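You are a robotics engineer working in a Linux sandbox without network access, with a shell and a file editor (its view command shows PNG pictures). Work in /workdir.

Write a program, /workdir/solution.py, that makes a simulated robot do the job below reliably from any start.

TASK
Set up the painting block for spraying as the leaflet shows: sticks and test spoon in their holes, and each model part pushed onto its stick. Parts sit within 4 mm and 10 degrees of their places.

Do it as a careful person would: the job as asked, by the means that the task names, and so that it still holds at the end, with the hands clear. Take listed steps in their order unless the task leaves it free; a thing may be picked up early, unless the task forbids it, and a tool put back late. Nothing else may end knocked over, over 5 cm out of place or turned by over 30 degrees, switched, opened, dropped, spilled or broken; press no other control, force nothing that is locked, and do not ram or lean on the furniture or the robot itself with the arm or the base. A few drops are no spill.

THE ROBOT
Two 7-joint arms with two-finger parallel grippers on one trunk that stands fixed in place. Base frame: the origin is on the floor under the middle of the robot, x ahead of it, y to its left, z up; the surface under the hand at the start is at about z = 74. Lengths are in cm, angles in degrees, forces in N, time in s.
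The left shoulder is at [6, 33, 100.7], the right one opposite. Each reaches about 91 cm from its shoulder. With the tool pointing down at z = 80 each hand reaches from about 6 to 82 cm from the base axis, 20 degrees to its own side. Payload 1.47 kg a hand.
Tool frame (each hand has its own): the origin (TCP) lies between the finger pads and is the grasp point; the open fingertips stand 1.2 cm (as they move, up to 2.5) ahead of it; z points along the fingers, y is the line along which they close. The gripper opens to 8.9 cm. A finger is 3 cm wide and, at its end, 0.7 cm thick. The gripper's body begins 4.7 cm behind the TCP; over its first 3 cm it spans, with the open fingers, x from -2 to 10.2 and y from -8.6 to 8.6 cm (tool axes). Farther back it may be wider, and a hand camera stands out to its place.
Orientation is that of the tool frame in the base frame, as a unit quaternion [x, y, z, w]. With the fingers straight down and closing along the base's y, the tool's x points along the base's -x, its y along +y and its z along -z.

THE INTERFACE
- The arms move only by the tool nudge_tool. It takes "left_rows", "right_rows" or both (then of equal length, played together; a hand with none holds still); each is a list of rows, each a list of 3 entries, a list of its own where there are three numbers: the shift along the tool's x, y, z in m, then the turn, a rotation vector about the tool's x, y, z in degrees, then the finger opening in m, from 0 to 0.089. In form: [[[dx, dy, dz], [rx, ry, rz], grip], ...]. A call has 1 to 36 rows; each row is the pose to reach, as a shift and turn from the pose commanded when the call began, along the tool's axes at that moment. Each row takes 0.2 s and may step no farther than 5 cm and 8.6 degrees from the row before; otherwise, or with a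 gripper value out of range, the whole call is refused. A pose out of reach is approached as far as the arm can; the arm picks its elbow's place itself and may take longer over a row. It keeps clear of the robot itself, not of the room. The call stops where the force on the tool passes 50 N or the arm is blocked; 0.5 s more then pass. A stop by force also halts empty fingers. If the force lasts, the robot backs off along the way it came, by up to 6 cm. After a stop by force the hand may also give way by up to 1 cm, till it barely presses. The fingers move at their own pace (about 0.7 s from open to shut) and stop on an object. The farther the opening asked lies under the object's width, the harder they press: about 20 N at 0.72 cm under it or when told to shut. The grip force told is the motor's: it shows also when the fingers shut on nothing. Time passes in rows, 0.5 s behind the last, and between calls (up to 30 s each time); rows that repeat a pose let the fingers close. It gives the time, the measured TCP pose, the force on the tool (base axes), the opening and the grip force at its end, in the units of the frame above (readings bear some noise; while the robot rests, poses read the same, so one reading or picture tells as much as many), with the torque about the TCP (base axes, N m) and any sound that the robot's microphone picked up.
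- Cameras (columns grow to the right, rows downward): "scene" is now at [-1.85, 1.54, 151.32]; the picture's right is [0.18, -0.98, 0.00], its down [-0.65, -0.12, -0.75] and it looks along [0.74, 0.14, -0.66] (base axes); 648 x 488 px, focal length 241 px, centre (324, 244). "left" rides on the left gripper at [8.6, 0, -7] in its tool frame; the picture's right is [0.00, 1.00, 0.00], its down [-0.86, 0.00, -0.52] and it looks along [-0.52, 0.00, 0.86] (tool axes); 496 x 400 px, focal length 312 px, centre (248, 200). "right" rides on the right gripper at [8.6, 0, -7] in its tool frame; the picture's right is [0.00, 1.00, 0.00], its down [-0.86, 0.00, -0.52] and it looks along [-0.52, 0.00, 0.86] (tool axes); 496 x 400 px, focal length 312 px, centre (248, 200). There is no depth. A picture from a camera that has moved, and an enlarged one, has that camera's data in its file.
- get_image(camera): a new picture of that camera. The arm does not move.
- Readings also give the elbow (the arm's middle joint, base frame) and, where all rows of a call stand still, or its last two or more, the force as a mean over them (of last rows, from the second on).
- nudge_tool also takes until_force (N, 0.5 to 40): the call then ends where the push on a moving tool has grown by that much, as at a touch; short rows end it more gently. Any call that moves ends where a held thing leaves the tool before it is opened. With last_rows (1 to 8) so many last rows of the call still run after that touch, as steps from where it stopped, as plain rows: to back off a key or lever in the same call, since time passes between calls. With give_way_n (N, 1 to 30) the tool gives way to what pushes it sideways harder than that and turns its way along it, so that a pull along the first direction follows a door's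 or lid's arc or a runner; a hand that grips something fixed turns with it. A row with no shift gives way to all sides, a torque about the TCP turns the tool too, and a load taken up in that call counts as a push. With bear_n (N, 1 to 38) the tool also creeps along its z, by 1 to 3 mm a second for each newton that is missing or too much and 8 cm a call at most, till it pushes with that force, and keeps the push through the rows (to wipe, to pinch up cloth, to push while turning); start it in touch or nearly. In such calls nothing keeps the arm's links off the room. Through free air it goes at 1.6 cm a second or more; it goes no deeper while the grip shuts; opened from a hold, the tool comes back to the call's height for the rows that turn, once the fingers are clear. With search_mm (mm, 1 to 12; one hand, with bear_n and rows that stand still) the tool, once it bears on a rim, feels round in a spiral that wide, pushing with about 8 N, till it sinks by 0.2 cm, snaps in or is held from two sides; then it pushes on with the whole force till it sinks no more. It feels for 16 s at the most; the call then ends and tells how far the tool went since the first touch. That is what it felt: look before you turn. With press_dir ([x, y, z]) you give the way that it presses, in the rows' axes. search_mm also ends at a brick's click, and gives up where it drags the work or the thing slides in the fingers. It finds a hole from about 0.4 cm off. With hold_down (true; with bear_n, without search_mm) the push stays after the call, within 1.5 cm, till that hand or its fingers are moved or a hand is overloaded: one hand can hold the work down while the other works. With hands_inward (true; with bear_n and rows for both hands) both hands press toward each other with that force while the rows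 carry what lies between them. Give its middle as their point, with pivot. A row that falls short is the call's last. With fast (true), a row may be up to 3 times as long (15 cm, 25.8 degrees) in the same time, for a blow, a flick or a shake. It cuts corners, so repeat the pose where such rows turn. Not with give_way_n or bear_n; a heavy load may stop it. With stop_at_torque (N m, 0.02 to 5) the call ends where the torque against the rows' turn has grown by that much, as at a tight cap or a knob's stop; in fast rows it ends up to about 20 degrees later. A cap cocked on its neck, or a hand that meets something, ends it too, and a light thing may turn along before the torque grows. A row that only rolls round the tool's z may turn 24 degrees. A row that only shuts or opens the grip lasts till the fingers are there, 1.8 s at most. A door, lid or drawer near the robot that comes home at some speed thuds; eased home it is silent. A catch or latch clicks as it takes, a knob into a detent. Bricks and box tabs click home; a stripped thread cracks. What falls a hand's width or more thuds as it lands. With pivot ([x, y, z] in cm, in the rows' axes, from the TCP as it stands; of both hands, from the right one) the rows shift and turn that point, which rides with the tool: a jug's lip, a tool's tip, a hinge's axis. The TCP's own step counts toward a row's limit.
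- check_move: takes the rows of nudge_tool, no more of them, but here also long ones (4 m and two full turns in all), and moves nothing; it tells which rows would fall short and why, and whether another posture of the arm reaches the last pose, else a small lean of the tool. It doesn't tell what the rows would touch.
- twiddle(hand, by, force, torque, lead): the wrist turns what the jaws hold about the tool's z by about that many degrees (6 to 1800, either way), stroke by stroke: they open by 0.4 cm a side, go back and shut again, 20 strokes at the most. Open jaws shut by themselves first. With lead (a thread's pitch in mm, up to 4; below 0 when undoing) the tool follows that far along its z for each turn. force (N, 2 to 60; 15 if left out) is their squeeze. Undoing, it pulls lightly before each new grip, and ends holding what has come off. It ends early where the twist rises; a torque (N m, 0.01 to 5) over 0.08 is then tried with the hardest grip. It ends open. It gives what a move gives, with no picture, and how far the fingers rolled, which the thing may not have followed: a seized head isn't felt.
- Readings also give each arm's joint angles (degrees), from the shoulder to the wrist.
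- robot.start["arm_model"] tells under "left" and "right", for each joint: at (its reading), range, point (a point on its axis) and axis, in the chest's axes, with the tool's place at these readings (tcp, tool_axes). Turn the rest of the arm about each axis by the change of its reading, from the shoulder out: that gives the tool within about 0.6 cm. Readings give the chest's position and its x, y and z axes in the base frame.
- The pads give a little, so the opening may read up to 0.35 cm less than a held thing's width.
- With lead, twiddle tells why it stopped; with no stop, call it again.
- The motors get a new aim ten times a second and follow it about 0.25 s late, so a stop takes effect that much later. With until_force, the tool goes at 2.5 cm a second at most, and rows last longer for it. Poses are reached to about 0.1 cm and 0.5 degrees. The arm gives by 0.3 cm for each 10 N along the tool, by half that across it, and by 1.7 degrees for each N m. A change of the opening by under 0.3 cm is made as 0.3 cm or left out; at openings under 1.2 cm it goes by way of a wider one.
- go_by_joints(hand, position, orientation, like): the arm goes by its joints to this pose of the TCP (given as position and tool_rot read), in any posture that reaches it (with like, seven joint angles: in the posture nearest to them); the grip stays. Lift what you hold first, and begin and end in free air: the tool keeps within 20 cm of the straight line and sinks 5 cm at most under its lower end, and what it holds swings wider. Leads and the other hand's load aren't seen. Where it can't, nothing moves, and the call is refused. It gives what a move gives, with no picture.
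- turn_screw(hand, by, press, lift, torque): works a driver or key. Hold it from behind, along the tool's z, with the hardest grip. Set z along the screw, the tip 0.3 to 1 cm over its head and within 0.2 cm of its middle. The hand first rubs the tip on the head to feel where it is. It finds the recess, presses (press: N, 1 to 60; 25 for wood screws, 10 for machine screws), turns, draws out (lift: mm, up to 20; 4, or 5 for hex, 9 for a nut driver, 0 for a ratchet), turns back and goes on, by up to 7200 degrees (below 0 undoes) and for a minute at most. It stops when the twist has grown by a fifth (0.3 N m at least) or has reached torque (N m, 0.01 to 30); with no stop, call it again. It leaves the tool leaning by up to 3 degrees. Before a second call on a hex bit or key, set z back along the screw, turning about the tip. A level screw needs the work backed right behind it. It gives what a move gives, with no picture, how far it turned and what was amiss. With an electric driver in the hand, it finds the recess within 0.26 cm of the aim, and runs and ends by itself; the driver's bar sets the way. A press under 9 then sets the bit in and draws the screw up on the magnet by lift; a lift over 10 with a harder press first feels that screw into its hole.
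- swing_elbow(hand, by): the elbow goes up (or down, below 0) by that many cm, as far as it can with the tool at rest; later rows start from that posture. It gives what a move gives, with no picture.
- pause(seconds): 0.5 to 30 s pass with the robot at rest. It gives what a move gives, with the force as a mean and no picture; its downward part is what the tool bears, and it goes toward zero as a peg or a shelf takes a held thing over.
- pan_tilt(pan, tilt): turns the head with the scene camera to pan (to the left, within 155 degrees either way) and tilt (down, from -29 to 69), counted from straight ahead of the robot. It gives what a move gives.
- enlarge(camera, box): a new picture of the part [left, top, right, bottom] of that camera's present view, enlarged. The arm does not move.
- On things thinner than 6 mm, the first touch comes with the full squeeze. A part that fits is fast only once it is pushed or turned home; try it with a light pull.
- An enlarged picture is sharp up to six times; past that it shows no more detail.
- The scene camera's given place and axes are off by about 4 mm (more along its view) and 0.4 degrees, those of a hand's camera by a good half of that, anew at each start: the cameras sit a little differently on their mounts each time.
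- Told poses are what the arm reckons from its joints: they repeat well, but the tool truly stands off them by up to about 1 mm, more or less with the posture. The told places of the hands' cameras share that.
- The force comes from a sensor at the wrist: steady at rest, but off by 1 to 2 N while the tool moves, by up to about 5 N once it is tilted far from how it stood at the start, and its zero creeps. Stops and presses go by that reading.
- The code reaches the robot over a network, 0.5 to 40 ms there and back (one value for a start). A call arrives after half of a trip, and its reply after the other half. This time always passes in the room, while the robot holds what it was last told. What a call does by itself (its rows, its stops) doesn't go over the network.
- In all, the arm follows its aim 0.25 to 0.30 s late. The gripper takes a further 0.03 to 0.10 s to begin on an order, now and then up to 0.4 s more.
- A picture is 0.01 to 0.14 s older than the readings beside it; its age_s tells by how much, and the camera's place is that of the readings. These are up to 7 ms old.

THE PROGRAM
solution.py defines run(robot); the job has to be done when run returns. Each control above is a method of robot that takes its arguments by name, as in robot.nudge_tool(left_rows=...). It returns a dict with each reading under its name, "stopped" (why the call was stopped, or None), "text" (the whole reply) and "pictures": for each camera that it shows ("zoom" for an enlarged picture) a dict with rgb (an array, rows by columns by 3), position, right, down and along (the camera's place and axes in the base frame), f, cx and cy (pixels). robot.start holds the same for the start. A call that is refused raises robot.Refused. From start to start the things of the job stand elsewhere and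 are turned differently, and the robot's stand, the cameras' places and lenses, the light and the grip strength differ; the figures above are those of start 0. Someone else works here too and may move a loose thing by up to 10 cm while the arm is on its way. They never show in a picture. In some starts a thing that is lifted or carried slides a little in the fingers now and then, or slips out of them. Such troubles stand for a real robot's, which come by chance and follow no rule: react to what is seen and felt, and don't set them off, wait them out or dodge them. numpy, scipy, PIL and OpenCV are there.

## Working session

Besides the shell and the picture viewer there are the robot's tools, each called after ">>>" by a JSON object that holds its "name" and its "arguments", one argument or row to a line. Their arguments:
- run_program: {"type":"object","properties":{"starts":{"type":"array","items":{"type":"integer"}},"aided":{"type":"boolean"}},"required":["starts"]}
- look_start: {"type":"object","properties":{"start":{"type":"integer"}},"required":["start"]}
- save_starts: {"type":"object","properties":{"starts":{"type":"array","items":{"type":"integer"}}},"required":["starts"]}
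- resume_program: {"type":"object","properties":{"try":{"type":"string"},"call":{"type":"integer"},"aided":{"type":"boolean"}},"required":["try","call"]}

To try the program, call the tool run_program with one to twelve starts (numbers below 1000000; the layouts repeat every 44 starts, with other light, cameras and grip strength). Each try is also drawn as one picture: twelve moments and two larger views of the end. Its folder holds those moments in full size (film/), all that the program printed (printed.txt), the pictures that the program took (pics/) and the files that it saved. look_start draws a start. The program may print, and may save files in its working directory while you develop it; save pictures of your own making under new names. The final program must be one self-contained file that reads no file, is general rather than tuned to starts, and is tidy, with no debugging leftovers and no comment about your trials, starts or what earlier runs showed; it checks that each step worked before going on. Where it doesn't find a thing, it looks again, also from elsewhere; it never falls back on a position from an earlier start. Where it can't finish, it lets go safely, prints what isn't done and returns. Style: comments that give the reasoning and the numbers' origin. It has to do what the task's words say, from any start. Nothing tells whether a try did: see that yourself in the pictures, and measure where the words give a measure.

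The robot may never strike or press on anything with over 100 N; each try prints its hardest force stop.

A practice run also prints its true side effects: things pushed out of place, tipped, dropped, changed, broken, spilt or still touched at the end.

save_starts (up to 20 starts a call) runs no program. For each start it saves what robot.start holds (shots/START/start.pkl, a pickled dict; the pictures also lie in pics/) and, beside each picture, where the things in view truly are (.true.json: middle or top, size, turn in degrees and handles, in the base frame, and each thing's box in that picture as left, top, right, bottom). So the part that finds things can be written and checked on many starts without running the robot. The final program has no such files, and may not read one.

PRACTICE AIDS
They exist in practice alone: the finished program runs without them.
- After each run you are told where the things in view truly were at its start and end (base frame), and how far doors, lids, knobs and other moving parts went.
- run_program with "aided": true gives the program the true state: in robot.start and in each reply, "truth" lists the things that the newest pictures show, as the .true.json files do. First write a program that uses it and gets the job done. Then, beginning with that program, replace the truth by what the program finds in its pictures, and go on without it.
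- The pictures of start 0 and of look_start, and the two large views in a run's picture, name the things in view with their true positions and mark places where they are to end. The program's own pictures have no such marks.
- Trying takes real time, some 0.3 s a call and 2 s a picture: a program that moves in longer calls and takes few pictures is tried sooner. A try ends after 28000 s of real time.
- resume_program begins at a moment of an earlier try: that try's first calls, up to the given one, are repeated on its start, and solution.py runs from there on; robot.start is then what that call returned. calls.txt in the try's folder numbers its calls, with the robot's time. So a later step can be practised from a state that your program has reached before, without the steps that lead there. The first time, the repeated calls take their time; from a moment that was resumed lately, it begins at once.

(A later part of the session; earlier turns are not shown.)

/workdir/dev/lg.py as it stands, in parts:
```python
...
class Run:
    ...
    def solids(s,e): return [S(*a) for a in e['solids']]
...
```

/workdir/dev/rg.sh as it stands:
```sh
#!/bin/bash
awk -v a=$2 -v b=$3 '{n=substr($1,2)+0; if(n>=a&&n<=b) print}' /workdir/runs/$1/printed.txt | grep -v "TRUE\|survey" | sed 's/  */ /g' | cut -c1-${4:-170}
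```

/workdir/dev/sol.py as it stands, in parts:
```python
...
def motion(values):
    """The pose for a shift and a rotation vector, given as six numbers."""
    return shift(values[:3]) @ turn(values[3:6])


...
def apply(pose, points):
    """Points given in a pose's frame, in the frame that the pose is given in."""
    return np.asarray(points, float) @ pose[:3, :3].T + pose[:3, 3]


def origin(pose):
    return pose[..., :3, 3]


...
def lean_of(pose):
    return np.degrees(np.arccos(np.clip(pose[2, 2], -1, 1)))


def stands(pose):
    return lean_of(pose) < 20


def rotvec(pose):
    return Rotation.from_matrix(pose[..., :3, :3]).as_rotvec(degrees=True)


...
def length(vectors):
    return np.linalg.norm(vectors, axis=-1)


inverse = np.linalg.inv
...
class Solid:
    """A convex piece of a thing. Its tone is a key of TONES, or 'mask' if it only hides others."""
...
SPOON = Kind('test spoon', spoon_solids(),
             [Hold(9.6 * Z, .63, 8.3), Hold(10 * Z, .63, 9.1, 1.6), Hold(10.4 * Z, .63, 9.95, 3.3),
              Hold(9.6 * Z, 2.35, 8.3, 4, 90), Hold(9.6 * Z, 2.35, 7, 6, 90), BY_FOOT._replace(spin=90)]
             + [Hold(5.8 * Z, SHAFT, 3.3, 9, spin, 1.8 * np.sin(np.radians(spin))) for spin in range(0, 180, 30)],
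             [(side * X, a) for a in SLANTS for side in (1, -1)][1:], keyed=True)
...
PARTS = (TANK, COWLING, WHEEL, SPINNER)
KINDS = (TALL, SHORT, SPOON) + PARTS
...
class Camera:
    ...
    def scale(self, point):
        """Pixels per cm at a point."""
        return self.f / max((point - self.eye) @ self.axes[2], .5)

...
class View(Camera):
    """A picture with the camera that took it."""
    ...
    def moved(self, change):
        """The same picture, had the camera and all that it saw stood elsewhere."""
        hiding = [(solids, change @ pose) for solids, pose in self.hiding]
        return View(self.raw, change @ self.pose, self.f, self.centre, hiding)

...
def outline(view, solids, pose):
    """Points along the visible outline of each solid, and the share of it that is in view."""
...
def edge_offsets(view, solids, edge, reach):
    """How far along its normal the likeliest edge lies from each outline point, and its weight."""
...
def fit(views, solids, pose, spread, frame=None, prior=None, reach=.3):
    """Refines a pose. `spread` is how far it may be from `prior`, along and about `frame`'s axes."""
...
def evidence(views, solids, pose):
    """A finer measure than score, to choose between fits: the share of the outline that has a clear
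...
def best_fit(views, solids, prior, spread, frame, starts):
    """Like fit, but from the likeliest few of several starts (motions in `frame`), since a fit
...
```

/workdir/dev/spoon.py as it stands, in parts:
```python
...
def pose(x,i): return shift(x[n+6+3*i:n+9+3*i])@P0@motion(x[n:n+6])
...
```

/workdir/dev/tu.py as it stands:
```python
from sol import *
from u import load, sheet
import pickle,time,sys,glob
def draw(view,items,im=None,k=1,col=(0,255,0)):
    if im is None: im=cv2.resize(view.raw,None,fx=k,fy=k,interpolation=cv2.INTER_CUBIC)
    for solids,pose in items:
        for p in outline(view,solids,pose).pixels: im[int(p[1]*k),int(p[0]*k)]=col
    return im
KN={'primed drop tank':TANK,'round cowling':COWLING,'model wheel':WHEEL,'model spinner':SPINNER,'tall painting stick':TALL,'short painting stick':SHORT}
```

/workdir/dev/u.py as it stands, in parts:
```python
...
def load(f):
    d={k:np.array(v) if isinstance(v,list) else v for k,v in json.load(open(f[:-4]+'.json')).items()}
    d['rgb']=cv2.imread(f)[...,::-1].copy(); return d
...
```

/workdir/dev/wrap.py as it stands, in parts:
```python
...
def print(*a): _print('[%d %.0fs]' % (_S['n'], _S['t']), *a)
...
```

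View /tmp/m.png

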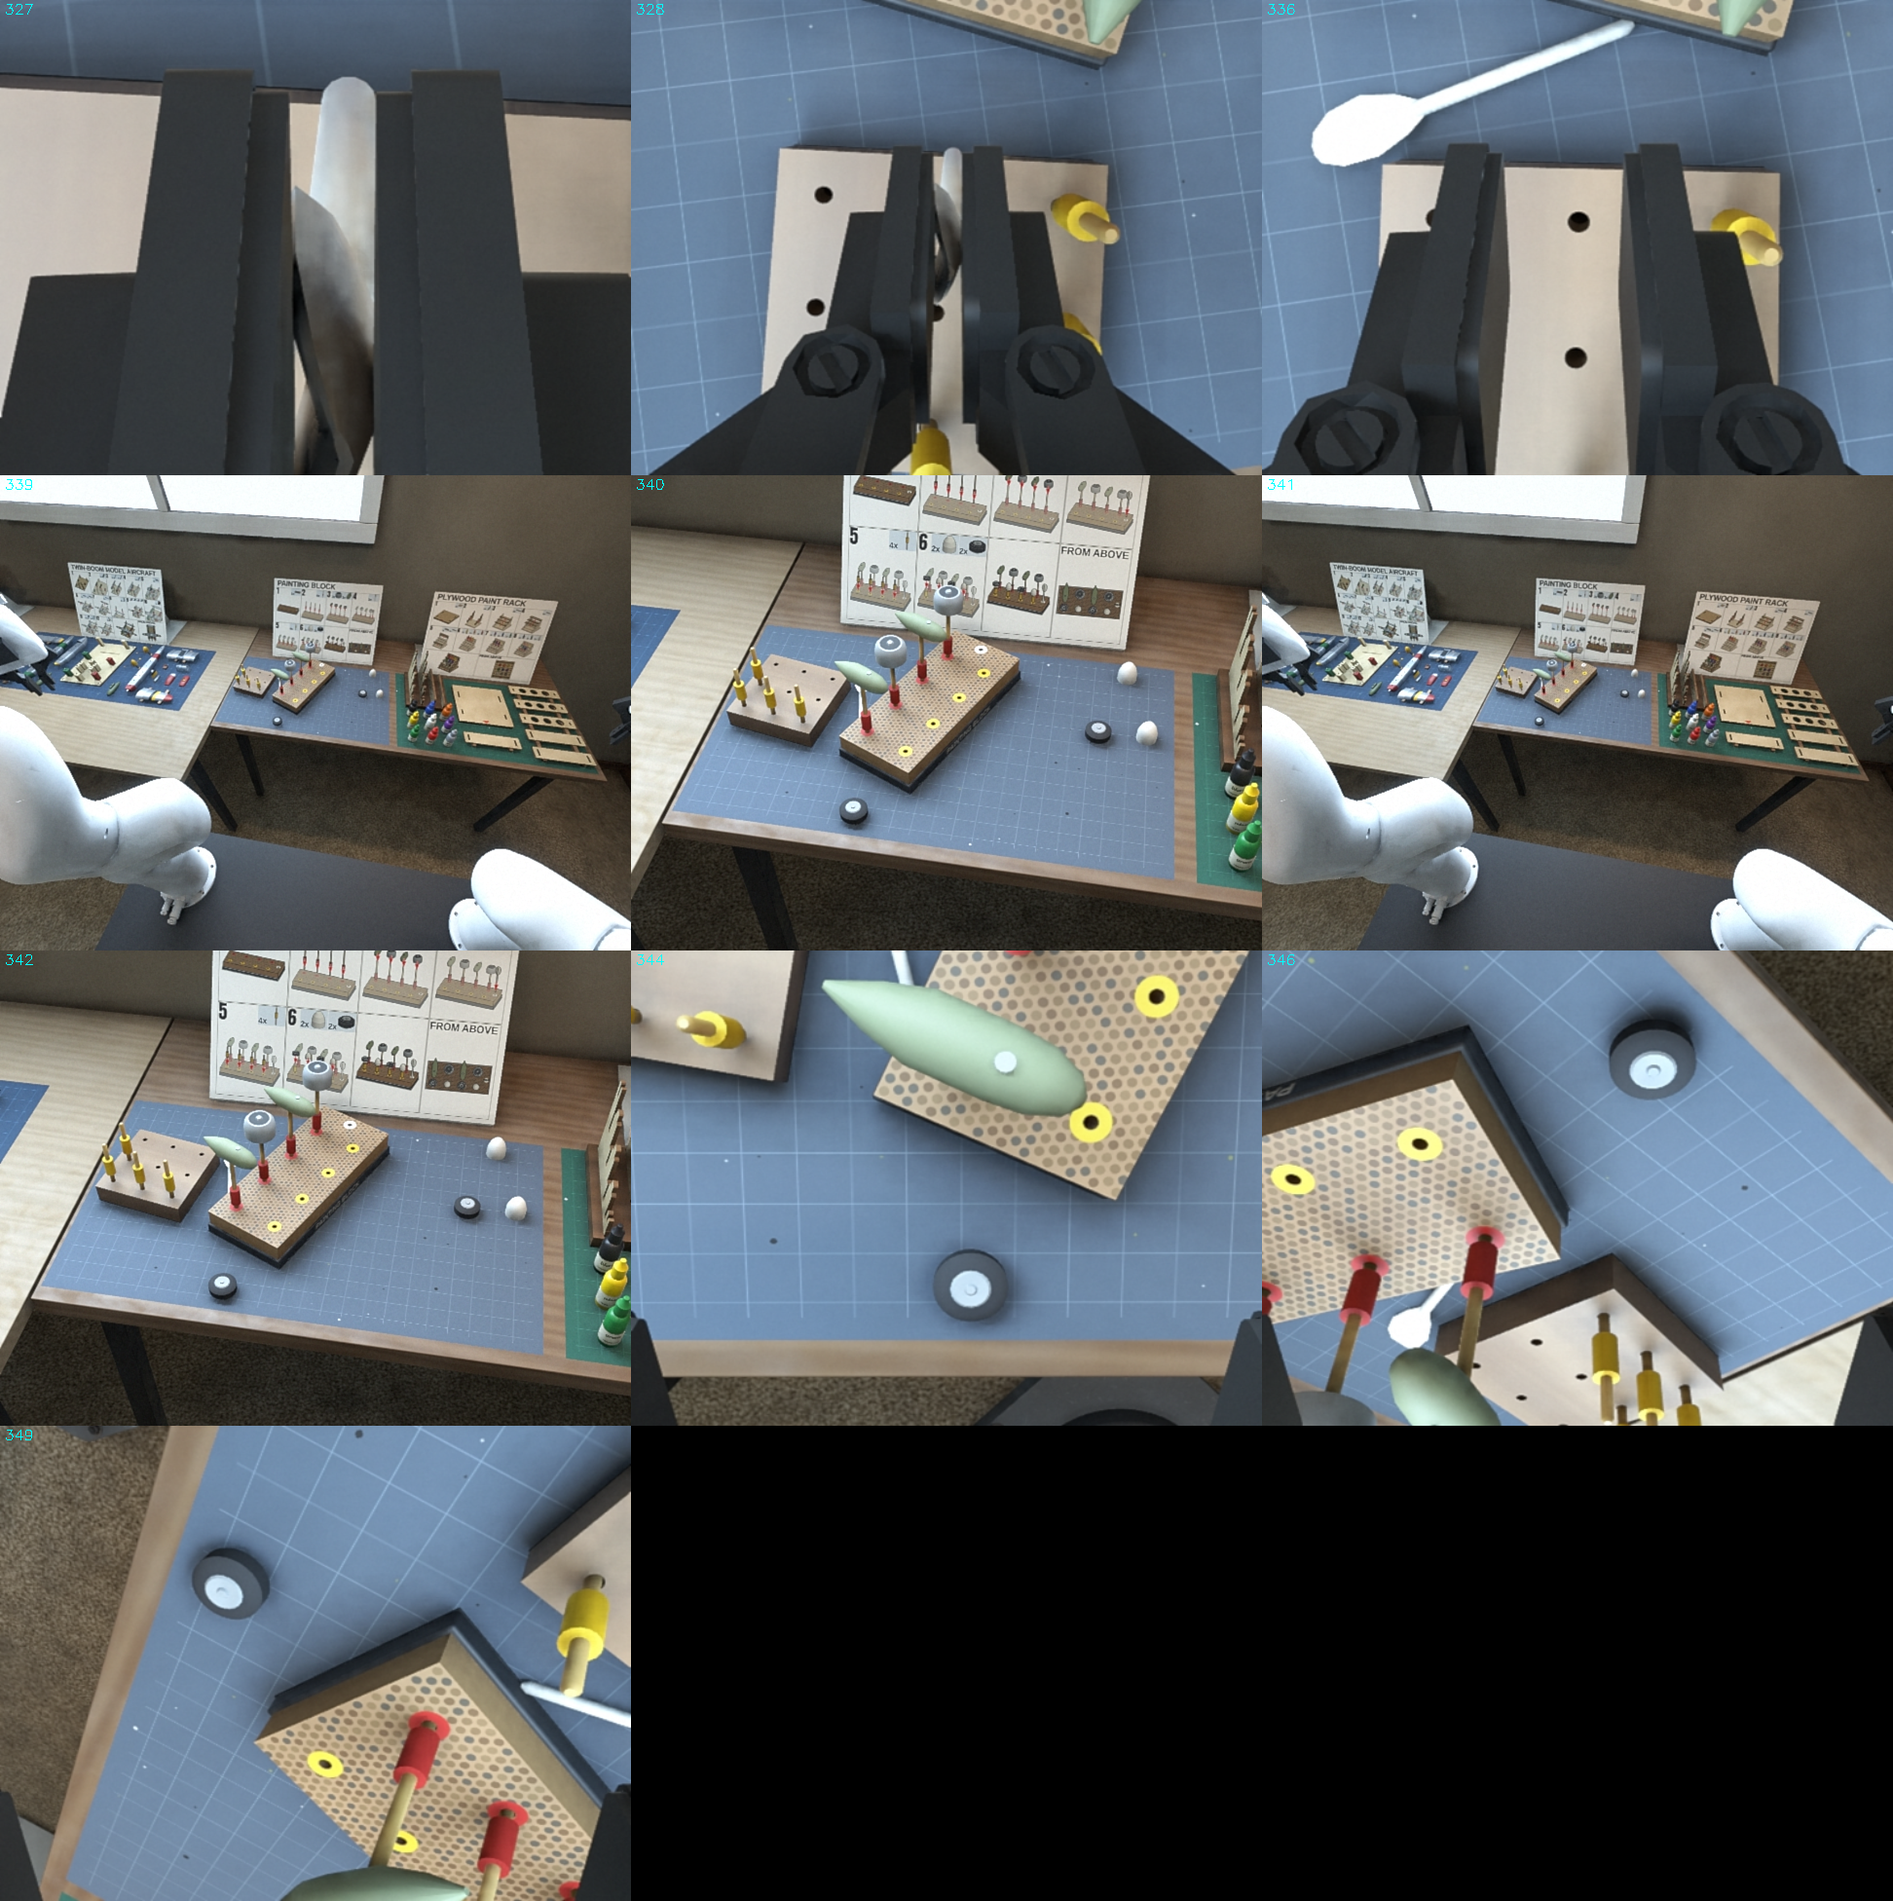

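```bash
cd /workdir/dev; cat > t40.py <<'E'
from lg import *
import os
np.set_printoptions(precision=2,suppress=True,linewidth=200)
def kind_of(e):
    p=np.vstack([s[0] for s in e['solids'][:3]])
    for k in KINDS:
        q=k.solids[0].points
        if q.shape==e['solids'][0][0].shape and np.allclose(q,e['solids'][0][0]) and abs(p[:,2].max()-k.height)<.3: return k
def episodes(name):
    r=Run(name); eps=[]; cur=None
    for e in r.log:
        if e['tag']=='state': cur=None
        if e['tag']=='fit' and e['who']=='check_grip':
            if cur is None: cur=[]; eps.append(cur)
            if cur and cur[-1][0]['n']==e['n']: cur[-1].append(e)
            else: cur.append([e])
    return r,eps
RUNS=[os.path.basename(d) for d in sorted(glob.glob('../runs/01[89]_*')+glob.glob('../runs/02*')) if os.path.exists(d+'/log.pkl')]
def true_of(e,k,pose):
    c=apply(pose,{'cowling':1.15,'wheel':.75,'drop tank':1.1}.get(k.name,k.height/2)*Z)
    ts=[t for t in e['truth'] if KN.get(t['name']) is k]
    if not ts: return None
    t=min(ts,key=lambda t:length(c-t['centre']))
    return (np.array(t['centre'])-c)@e['frame'][:3,:3],t['tilt']
if __name__=='__main__':
    rows={}
    for name in RUNS:
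        r,eps=episodes(name)
        for ep in eps:
            e=ep[0][0]; k=kind_of(e)
            if k is None or k is SPOON: continue
            t=true_of(e,k,e['pose'])
            if t is None: continue
            rows.setdefault(k.name,[]).append((*t[0],t[1]-lean_of(e['pose'])))
            if length(t[0])>.3 or abs(t[1]-lean_of(e['pose']))>3: print(name,e['n'],k.name,t[0],t[1],'%.1f'%lean_of(e['pose']))
    for k,v in rows.items(): print(k,len(v),np.median(v,0),np.percentile(np.abs(v),90,axis=0))
E
OMP_NUM_THREADS=1 python3 t40.py
```

```text
018_start1 168 cowling [ -0.68  13.18 -16.03] 0 0.1
018_start10 291 cowling [-15.12  -3.73  -4.3 ] 1 0.2
018_start19 235 cowling [ 6.23  5.76 -4.25] 1 0.1
018_start8 236 cowling [ 7.04  4.03 -4.27] 1 0.1
019_start0 233 drop tank [ 0.11  0.27 -0.14] 141 13.9
019_start0 257 drop tank [ 0.03  0.14 -0.04] 125 13.9
019_start0 283 drop tank [ 0.   -0.   -0.01] 50 59.7
019_start13 41 cowling [-18.52  -1.98 -16.04] 0 0.1
019_start13 368 cowling [20.49 -0.22 -4.31] 1 0.3
019_start13 388 cowling [ 7.69 -1.92 -4.36] 1 0.2
019_start3 236 cowling [  9.4  -10.96 -15.15] 88 0.3
019_start5 188 drop tank [ 0.    0.05 -0.06] 167 109.1
019_start5 214 drop tank [ 0.15  0.12 -0.24] 143 14.6
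019_start5 237 drop tank [ 0.14 -0.1  -0.14] 113 13.6
019_start5 263 drop tank [-0.07  0.08  0.08] 52 60.0
019_start5 342 cowling [ -9.26  23.7  -16.1 ] 0 0.1
019_start5 367 drop tank [-0.    0.04  0.05] 4 0.4
020_start0 58 drop tank [-0.07  0.15 -0.05] 82 89.6
020_start0 88 drop tank [-0.02 -0.01 -0.12] 3 13.8
020_start13 40 cowling [-18.5    1.46 -16.08] 0 0.2
021_start13 41 cowling [-18.37   1.32 -16.09] 0 0.4
022_start11 170 cowling [-30.03  29.11 -16.09] 0 0.1
022_start14 219 cowling [-14.71  -4.13  -4.3 ] 2 0.2
022_start15 232 cowling [ -3.91 -12.15  -4.24] 2 0.1
022_start16 169 cowling [  8.01   9.77 -16.08] 0 0.2
022_start18 230 cowling [ 6.33  5.77 -4.2 ] 0 0.2
022_start2 261 cowling [-15.95  -0.13  -4.23] 1 0.3
022_start4 233 cowling [ 7.03 -3.98 -4.39] 1 0.2
022_start9 203 cowling [ -6.89 -17.54 -16.11] 0 0.1
023_start11 169 cowling [-24.83  32.98 -16.04] 0 0.3
023_start15 197 drop tank [-0.04  0.02  0.07] 4 0.2
023_start15 222 cowling [-14.85  -4.11  -4.39] 1 0.1
023_start3 241 cowling [ 7.14  3.55 -4.15] 2 0.1
023_start8 175 cowling [-13.2  -16.77 -16.07] 0 0.2
024_start1 180 cowling [ -3.47  13.75 -16.05] 0 0.0
024_start11 192 cowling [-18.65  36.22 -16.16] 0 0.1
024_start6 39 cowling [  4.15  -7.85 -16.14] 0 0.4
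024_start6 262 cowling [ 6.2  -5.42 -4.26] 1 0.4
024_start7 273 cowling [-15.76  -0.03  -4.31] 1 0.0
drop tank 70 [0.01 0.01 0.01 0.69] [0.12 0.11 0.11 8.21]
cowling 53 [-0.06 -0.01 -4.2  -0.14] [18.47 16.17 16.09  0.91]
wheel 59 [ 0.02  0.02 -0.01 -0.09] [0.12 0.12 0.09 0.85]
spinner 53 [ 0.   -0.01  0.   -0.12] [0.11 0.12 0.08 0.81]
```

```bash
cd /workdir/dev; sed -i "s/for s in e\['solids'\]\[:3\]/for s in e['solids']/; s/if t is None: continue/if t is None or length(t[0])>3.5: continue/" t40.py; OMP_NUM_THREADS=1 python3 t40.py; grep -h "left the tool" ../runs/01[1-9]_*/printed.txt ../runs/02*/printed.txt | wc -l; sed -n '/^def stick_solids/,/^def spoon/p' src/10_shapes.py; sed -n '1,/^def outline/p' src/20_vision.py
```

```text
019_start0 233 drop tank [ 0.11  0.27 -0.14] 141 13.9
019_start0 257 drop tank [ 0.03  0.14 -0.04] 125 13.9
019_start0 283 drop tank [ 0.   -0.   -0.01] 50 59.7
019_start13 187 tall stick [3.01 0.02 0.02] 90 90.0
019_start5 188 drop tank [ 0.    0.05 -0.06] 167 109.1
019_start5 214 drop tank [ 0.15  0.12 -0.24] 143 14.6
019_start5 237 drop tank [ 0.14 -0.1  -0.14] 113 13.6
019_start5 263 drop tank [-0.07  0.08  0.08] 52 60.0
019_start5 367 drop tank [-0.    0.04  0.05] 4 0.4
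020_start0 58 drop tank [-0.07  0.15 -0.05] 82 89.6
020_start0 88 drop tank [-0.02 -0.01 -0.12] 3 13.8
022_start4 123 tall stick [-0.03  0.02 -1.34] 0 0.6
023_start15 197 drop tank [-0.04  0.02  0.07] 4 0.2
tall stick 104 [-0.    0.01  0.    0.55] [0.11 0.09 0.09 0.91]
drop tank 70 [0.01 0.01 0.01 0.69] [0.12 0.11 0.11 8.21]
cowling 25 [-0.04 -0.01  0.01 -0.18] [0.08 0.08 0.09 0.45]
short stick 99 [ 0.01  0.01 -0.01  0.46] [0.12 0.09 0.07 0.9 ]
wheel 59 [ 0.02  0.02 -0.01 -0.09] [0.12 0.12 0.09 0.85]
spinner 53 [ 0.   -0.01  0.   -0.12] [0.11 0.12 0.08 0.81]
12
def stick_solids(top, colour):
    """The ends are pieces of their own, so that they weigh enough in a fit."""
    return [rod(.65, 3.6, 6.0, colour), rod(.3, .4, top - .4, 'wood'),
            lathe([(0, .13), (.36, .3), (.5, .3)], 'wood'),
            lathe([(top - .5, .3), (top - .15, .3), (top, .2)], 'wood')]


def spoon_solids():


# ------------------------------------------------------------------ pictures

def ramp(value, low, high):
    return np.clip((value - low) / (high - low), 0, 1)


def greyness(rg, gb):
    return ramp(np.hypot(rg, gb), .55, .35)


# How well a spot suits a colour, from 0 to 1, given log(R/G), log(G/B) and the log of how
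# much brighter it is than the other side of the edge. Ratios don't depend on the exposure,
# and the ramps are wide enough for the cameras' colour casts.
TONES = {
    None: lambda rg, gb, step: 1 + 0 * rg,
    'red': lambda rg, gb, step: ramp(rg - np.maximum(gb, 0), .12, .3),
    'yellow': lambda rg, gb, step: ramp(gb - 1.5 * np.abs(rg), .05, .3),
    'wood': lambda rg, gb, step: ramp(rg + gb, 0, .15),
    'olive': lambda rg, gb, step: ramp(gb - rg, .08, .2) * ramp(gb, -.04, .06) * ramp(rg, -.55, -.35),
    'white': lambda rg, gb, step: greyness(rg, gb) * ramp(step, -.25, .2),
    'grey': lambda rg, gb, step: greyness(rg, gb),
    'dark': lambda rg, gb, step: ramp(step, 0, -.2),
}


class Camera:
    """A pinhole camera. `hiding` lists the (solids, pose) that may cover things from it."""

    def __init__(self, pose, f, centre, size, hiding=()):
        self.pose, self.f, self.hiding = pose, f, list(hiding)
        self.centre, self.size = np.asarray(centre, float), np.asarray(size)
        self.eye, self.axes = origin(pose), pose[:3, :3].T

    def project(self, points):
        local = (points - self.eye) @ self.axes.T
        return self.centre + self.f * local[..., :2] / np.maximum(local[..., 2:], .5)

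    def scale(self, point):
        """Pixels per cm at a point."""
        return self.f / max((point - self.eye) @ self.axes[2], .5)

    def on_plane(self, pixels, point, normal=Z):
        rays = (pixels - self.centre) / self.f @ self.axes[:2] + self.axes[2]
        return self.eye + rays * ((point - self.eye) @ normal / (rays @ normal))[..., None]

    def shows(self, pixels):
        return np.all((pixels >= 3) & (pixels <= self.size - 3), axis=-1)


class View(Camera):
    """A picture with the camera that took it."""

    def __init__(self, raw, pose, f, centre, hiding=()):
        super().__init__(pose, f, centre, raw.shape[1::-1], hiding)
        self.raw = raw
        self.rgb = cv2.GaussianBlur(raw.astype(np.float32), (0, 0), .7)

    @classmethod
    def of(cls, picture, mount=np.eye(4)):
        """`mount` leads from the camera's told pose to its true one."""
        pose = shift(picture['position'])
        pose[:3, :3] = np.transpose([picture['right'], picture['down'], picture['along']])
        return cls(np.ascontiguousarray(picture['rgb']), pose @ mount, picture['f'],
                   (picture['cx'], picture['cy']))

    def shrunk(self, factor):
        if factor > .8:
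            return self
        raw = cv2.resize(self.raw, None, fx=factor, fy=factor, interpolation=cv2.INTER_AREA)
        return View(raw, self.pose, self.f * factor, self.centre * factor, self.hiding)

    def moved(self, change):
        """The same picture, had the camera and all that it saw stood elsewhere."""
        hiding = [(solids, change @ pose) for solids, pose in self.hiding]
        return View(self.raw, change @ self.pose, self.f, self.centre, hiding)

    def behind(self, bodies):
        view = copy.copy(self)
        view.hiding = self.hiding + bodies
        return view

    def sample(self, pixels):
        """The colours at a 2-d array of places in the picture (a pixel's middle is at +0.5)."""
        return cv2.remap(self.rgb, (pixels - .5).astype(np.float32), None, cv2.INTER_LINEAR,
                         borderMode=cv2.BORDER_REPLICATE)


def ratios(rgb):
    logs = np.log(rgb + 8)  # the offset keeps the grain of dark areas from counting as colour
    return logs[..., 0] - logs[..., 1], logs[..., 1] - logs[..., 2], logs.mean(-1)


def contrast(change, rgb):
    """The size of a change of colour. Hue counts more than brightness, which shading alters."""
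    r, g, b = np.moveaxis(change, -1, 0)
    size = np.sqrt(((r + g + b) / 3) ** 2 + 3 * (r - g) ** 2 + 3 * (g - b) ** 2)
    return size / (rgb.mean(-1) + 40)


def covered(eye, points, bodies):
    """Which points lie behind or inside one of the (solids, pose), seen from the eye."""
    hidden = np.zeros(len(points), bool)
    for solids, pose in bodies:
        back = inverse(pose)
        start, rays = apply(back, eye), (points - eye) @ back[:3, :3].T
        reach = length(rays)
        rays = rays / reach[:, None]
        for solid in solids:
            to_middle = solid.middle - start
            near = np.flatnonzero(to_middle @ to_middle - (rays @ to_middle) ** 2 < solid.radius ** 2)
            if len(near):
                # Clip each ray by the solid's faces, drawn in a little so that it can't hide itself.
                gap = solid.planes[:, :3] @ start + solid.planes[:, 3] + .004
                rate = rays[near] @ solid.planes[:, :3].T + 1e-9
                enter = np.where(rate < 0, -gap / rate, 0).max(1)
                leave = np.where(rate > 0, -gap / rate, np.inf).min(1)
                hidden[near] |= enter < np.minimum(leave, reach[near] - .05)
    return hidden


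Outline = namedtuple('Outline', 'points pixels normals piece seen')


def outline(view, solids, pose):
```

```bash
cd /workdir/dev; ./rg.sh 022_start4 120 150 | cut -c1-150; cat > t41.py <<'E'
from t40 import *
import multiprocessing as mp
def cases():
    out=[]
    for name in RUNS:
        r,eps=episodes(name)
        for ep in eps:
            if len(ep)<2 or ep[1][0]['n']-ep[0][0]['n']>5: continue
            e=ep[0][0]; k=kind_of(e)
            if k is None or not stands(e['pose']): continue
            out.append(dict(name=name,n=e['n'],kind=k.name,pose=e['pose'],frame=e['frame'],v=[(r.pics[x[0]['views'][0]['index']],x[0]['views'][0]) for x in ep[:2]]))
    return out
def mkview(f,d): return View(cv2.imread(f)[...,::-1].copy(),d['pose'],d['f'],d['centre'],[([S(p) for p in P],pose) for P,pose in d['hiding']])
KB={k.name:k for k in KINDS}
def plain(kind): return [Solid(solid.points, None if solid.tone in ('white', 'grey') else solid.tone) for solid in kind.solids]
def old(views,kind,pose,frame):
    solids=plain(kind)
    drops, pace = ((-1, -.5, 0, .4), 4) if kind in PARTS else ((0,), 1.5)
    near = [(x, 0, 0, 0, a, 0) for x in (-.3, 0, .3) for a in (-3, -1.5, 0, 1.5, 3)]
    far = [(x, 0, z, 0, a, 0) for x in (-.7, -.35, 0, .35, .7) for z in drops for a in np.arange(-12, 13, pace)]
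    kept = best_fit(views, solids, pose, (.15, .06, .05, .6, 2, 2), frame, near)
    slid = best_fit(views, solids, pose, (.3, .06, .05 + np.std(drops) / 2, .6, 6, 2), frame, far)
    return slid if evidence(views, solids, slid) > evidence(views, solids, kept) + .05 else kept
def ev2(views,solids,pose):
    total=0
    for view in views:
        edge=outline(view,solids,pose)
        if len(edge.points)>=10:
            window=max(.05*view.scale(edge.points.mean(0)),1.5)
            offsets,weight=edge_offsets(view,solids,edge,window)
            total+=(np.average(weight*np.exp(-2*(offsets/window)**2),weights=np.abs(edge.normals[:,1])+.01)-.25)*edge.seen
    return total/len(views)
def make(ev,margin,tone=False,first=None):
    def new(views,kind,pose,frame):
        solids=kind.solids if tone else plain(kind)
        kept=fit(views,solids,pose,(.05,.06,.03,.6,.5,2),frame,reach=.15)
        sunk=best_fit(views,solids,pose,(.05,.06,1,.6,.5,2),frame,[(0,0,z,0,0,0) for z in np.arange(-2,.5,.2)])
        tw=best_fit(views,solids,pose,(.08,.06,.03,.6,6,2),frame,[(0,0,0,0,a,0) for a in np.arange(-12,12.1,.75)])
        slid=max((sunk,tw),key=lambda p:ev(views,solids,p))
        return slid if ev(views,solids,slid)>ev(views,solids,kept)+(margin if len(views)>1 or first is None else first) else kept
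    return new
M=dict(old=old,a=make(evidence,.05),b=make(ev2,.08,first=.14),c=make(ev2,.08,True,first=.14))
PERT=[(0,0,0,0,0,0),(0,0,0,0,4,0),(0,0,0,0,-4,0),(0,0,1,0,0,0)]
def job(a):
    c,m=a; kind=KB[c['kind']]; v=[mkview(*x) for x in c['v']]; v[1]=v[1].moved(v[0].pose@inverse(v[1].pose)); res=[]
    for p in PERT:
        fr=c['frame']; pose=fr@motion(np.array(p,float))@inverse(fr)@c['pose']
        for vs in ([v[0]],[v[1],v[0]]): pose=M[m](vs,kind,pose,fr)
        d=(origin(pose)-origin(c['pose']))@fr[:3,:3]
        res.append((*d,rotvec(inverse(fr)@pose@inverse(c['pose'])@fr)[1]))
    return res
if __name__=='__main__':
    if not os.path.exists('/tmp/cases.pkl'): pickle.dump(cases(),open('/tmp/cases.pkl','wb'))
    cs=[c for c in pickle.load(open('/tmp/cases.pkl','rb')) if sys.argv[1] in c['kind']][::int(sys.argv[2])]
    print(len(cs))
    with mp.Pool(2) as P:
        for m in sys.argv[3:]:
            t=time.time(); R=np.array(P.map(job,[(c,m) for c in cs]))
            bad=(length(R[...,:2])>.2)|(np.abs(R[...,3])>2.5)
            print(m,'bad',bad.sum(0),'rms x (unperturbed) %.3f y %.3f lean %.2f'%tuple(np.sqrt((R[:,0,[0,1,3]]**2).mean(0))),'mean',R[:,0].mean(0),'%.0fs'%(time.time()-t),[(c['name'][1:],c['n']) for c,b in zip(cs,bad) if b[0]][:8],flush=True)
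E
OMP_NUM_THREADS=1 timeout 570 python3 t41.py spoon 1 old a b c
```

```text
[122 253s] fixture 0.85 block [53.41 15.29 74.01] -1.18 true [53.4, 15.5] -1.0
[123 253s] grip 0.48 w 0.56 d [ 0.21 -0.04 0.02] [ 0.21 4.01 -0.14] err [-0.13 -0.35 1.32] tilt 3.4/0
[126 257s] hole 0.91 [53.44 15.29 74.01]
[127 257s] grip 0.42 w 0.56 d [ 0.27 -0.02 0.04] [ 0.02 -2.1 0.12] err [-0.23 -0.6 1.23] tilt 2.1/3
[129 262s] touch True left [0.06 0.07 4.73] F [-0.5 -0.7 0.3] load z 78.74
[133 266s] fixture 0.84 block [53.4 15.28 74.01] -1.22 true [53.4, 15.5] -1.0
[134 266s] grip 0.68 w 0.56 d [-0.34 0.03 -0.01] [ 0.03 -0.53 0.02] err [-0.03 -0.15 0. ] tilt 0.8/1
[137 270s] hole 0.89 [53.42 15.32 74.01]
[138 270s] grip 0.63 w 0.56 d [-0.07 0.04 0.02] [-0.14 0.33 0.05] err [-0. -0.2 0.1] tilt 0.4/1
[140 280s] touch True left [ 0.01 -0.05 0.79] F [-1.1 -0.2 0.7] load z 74.80
[141 281s] touch False left [-0.01 0.04 0. ] F [-0.7 -0.8 -0.2] load z 74.80
[146 286s] locate tall stick True 0.76 err [-0.01 -0.13 0.06] tilt 0.1/0 off [0.01 0.01 0. ] miss 0.02
[146 286s] PICK drop tank [58.66 0.84 74. ] lean 0 left cost 0.0 tilt 0 w 2.3 -> ('block', 'drop tank 1') cpu 93
[148 290s] locate drop tank True 0.82 err [-0.03 -0.23 0. ] tilt 0.0/0 yaw 0.2
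30
old bad [ 5  6  6 27] rms x (unperturbed) 0.158 y 0.074 lean 0.89 mean [-0.01 -0.02 -0.   -0.15] 153s [('21_start0', 109), ('21_start3', 130), ('22_start15', 321), ('22_start15', 352), ('24_start7', 299)]
a bad [4 9 9 3] rms x (unperturbed) 0.096 y 0.074 lean 0.73 mean [-0.01 -0.02 -0.03 -0.03] 111s [('18_start1', 245), ('21_start0', 109), ('21_start3', 130), ('22_start15', 352)]
b bad [ 3 10  7  6] rms x (unperturbed) 0.133 y 0.078 lean 0.69 mean [-0.04 -0.02 -0.01  0.19] 115s [('21_start3', 130), ('22_start15', 352), ('24_start7', 299)]
c bad [3 8 7 5] rms x (unperturbed) 0.134 y 0.078 lean 0.70 mean [-0.04 -0.02 -0.01  0.19] 126s [('21_start3', 130), ('22_start15', 352), ('24_start7', 299)]
```

```bash
cd /workdir/dev; cat > t42.py <<'E'
from t41 import *
cs=[c for c in pickle.load(open('/tmp/cases.pkl','rb')) if 'spoon' in c['kind']]
sel=[('018_start1',245),('021_start0',109),('021_start3',130),('022_start15',352),('024_start7',299),('024_start11',299),('022_start2',None),('019_start3',None)]
ims=[]
for nm,n in sel:
    c=[c for c in cs if c['name']==nm and (n is None or c['n']==n)][0]
    v=[mkview(*x) for x in c['v']]; v[1]=v[1].moved(v[0].pose@inverse(v[1].pose))
    row=[]
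    for w in v:
        im=draw(w,[(SPOON.solids,c['pose'])],k=2.4); x=im.shape[1]//2
        row.append(im[120:,x-110:x+110])
    ims.append(np.hstack(row))
im=np.vstack([np.hstack(ims[:4]),np.hstack(ims[4:])]); cv2.imwrite('/tmp/m.png',im[...,::-1])
E
OMP_NUM_THREADS=1 python3 t42.py
```

```text
(no output)
```

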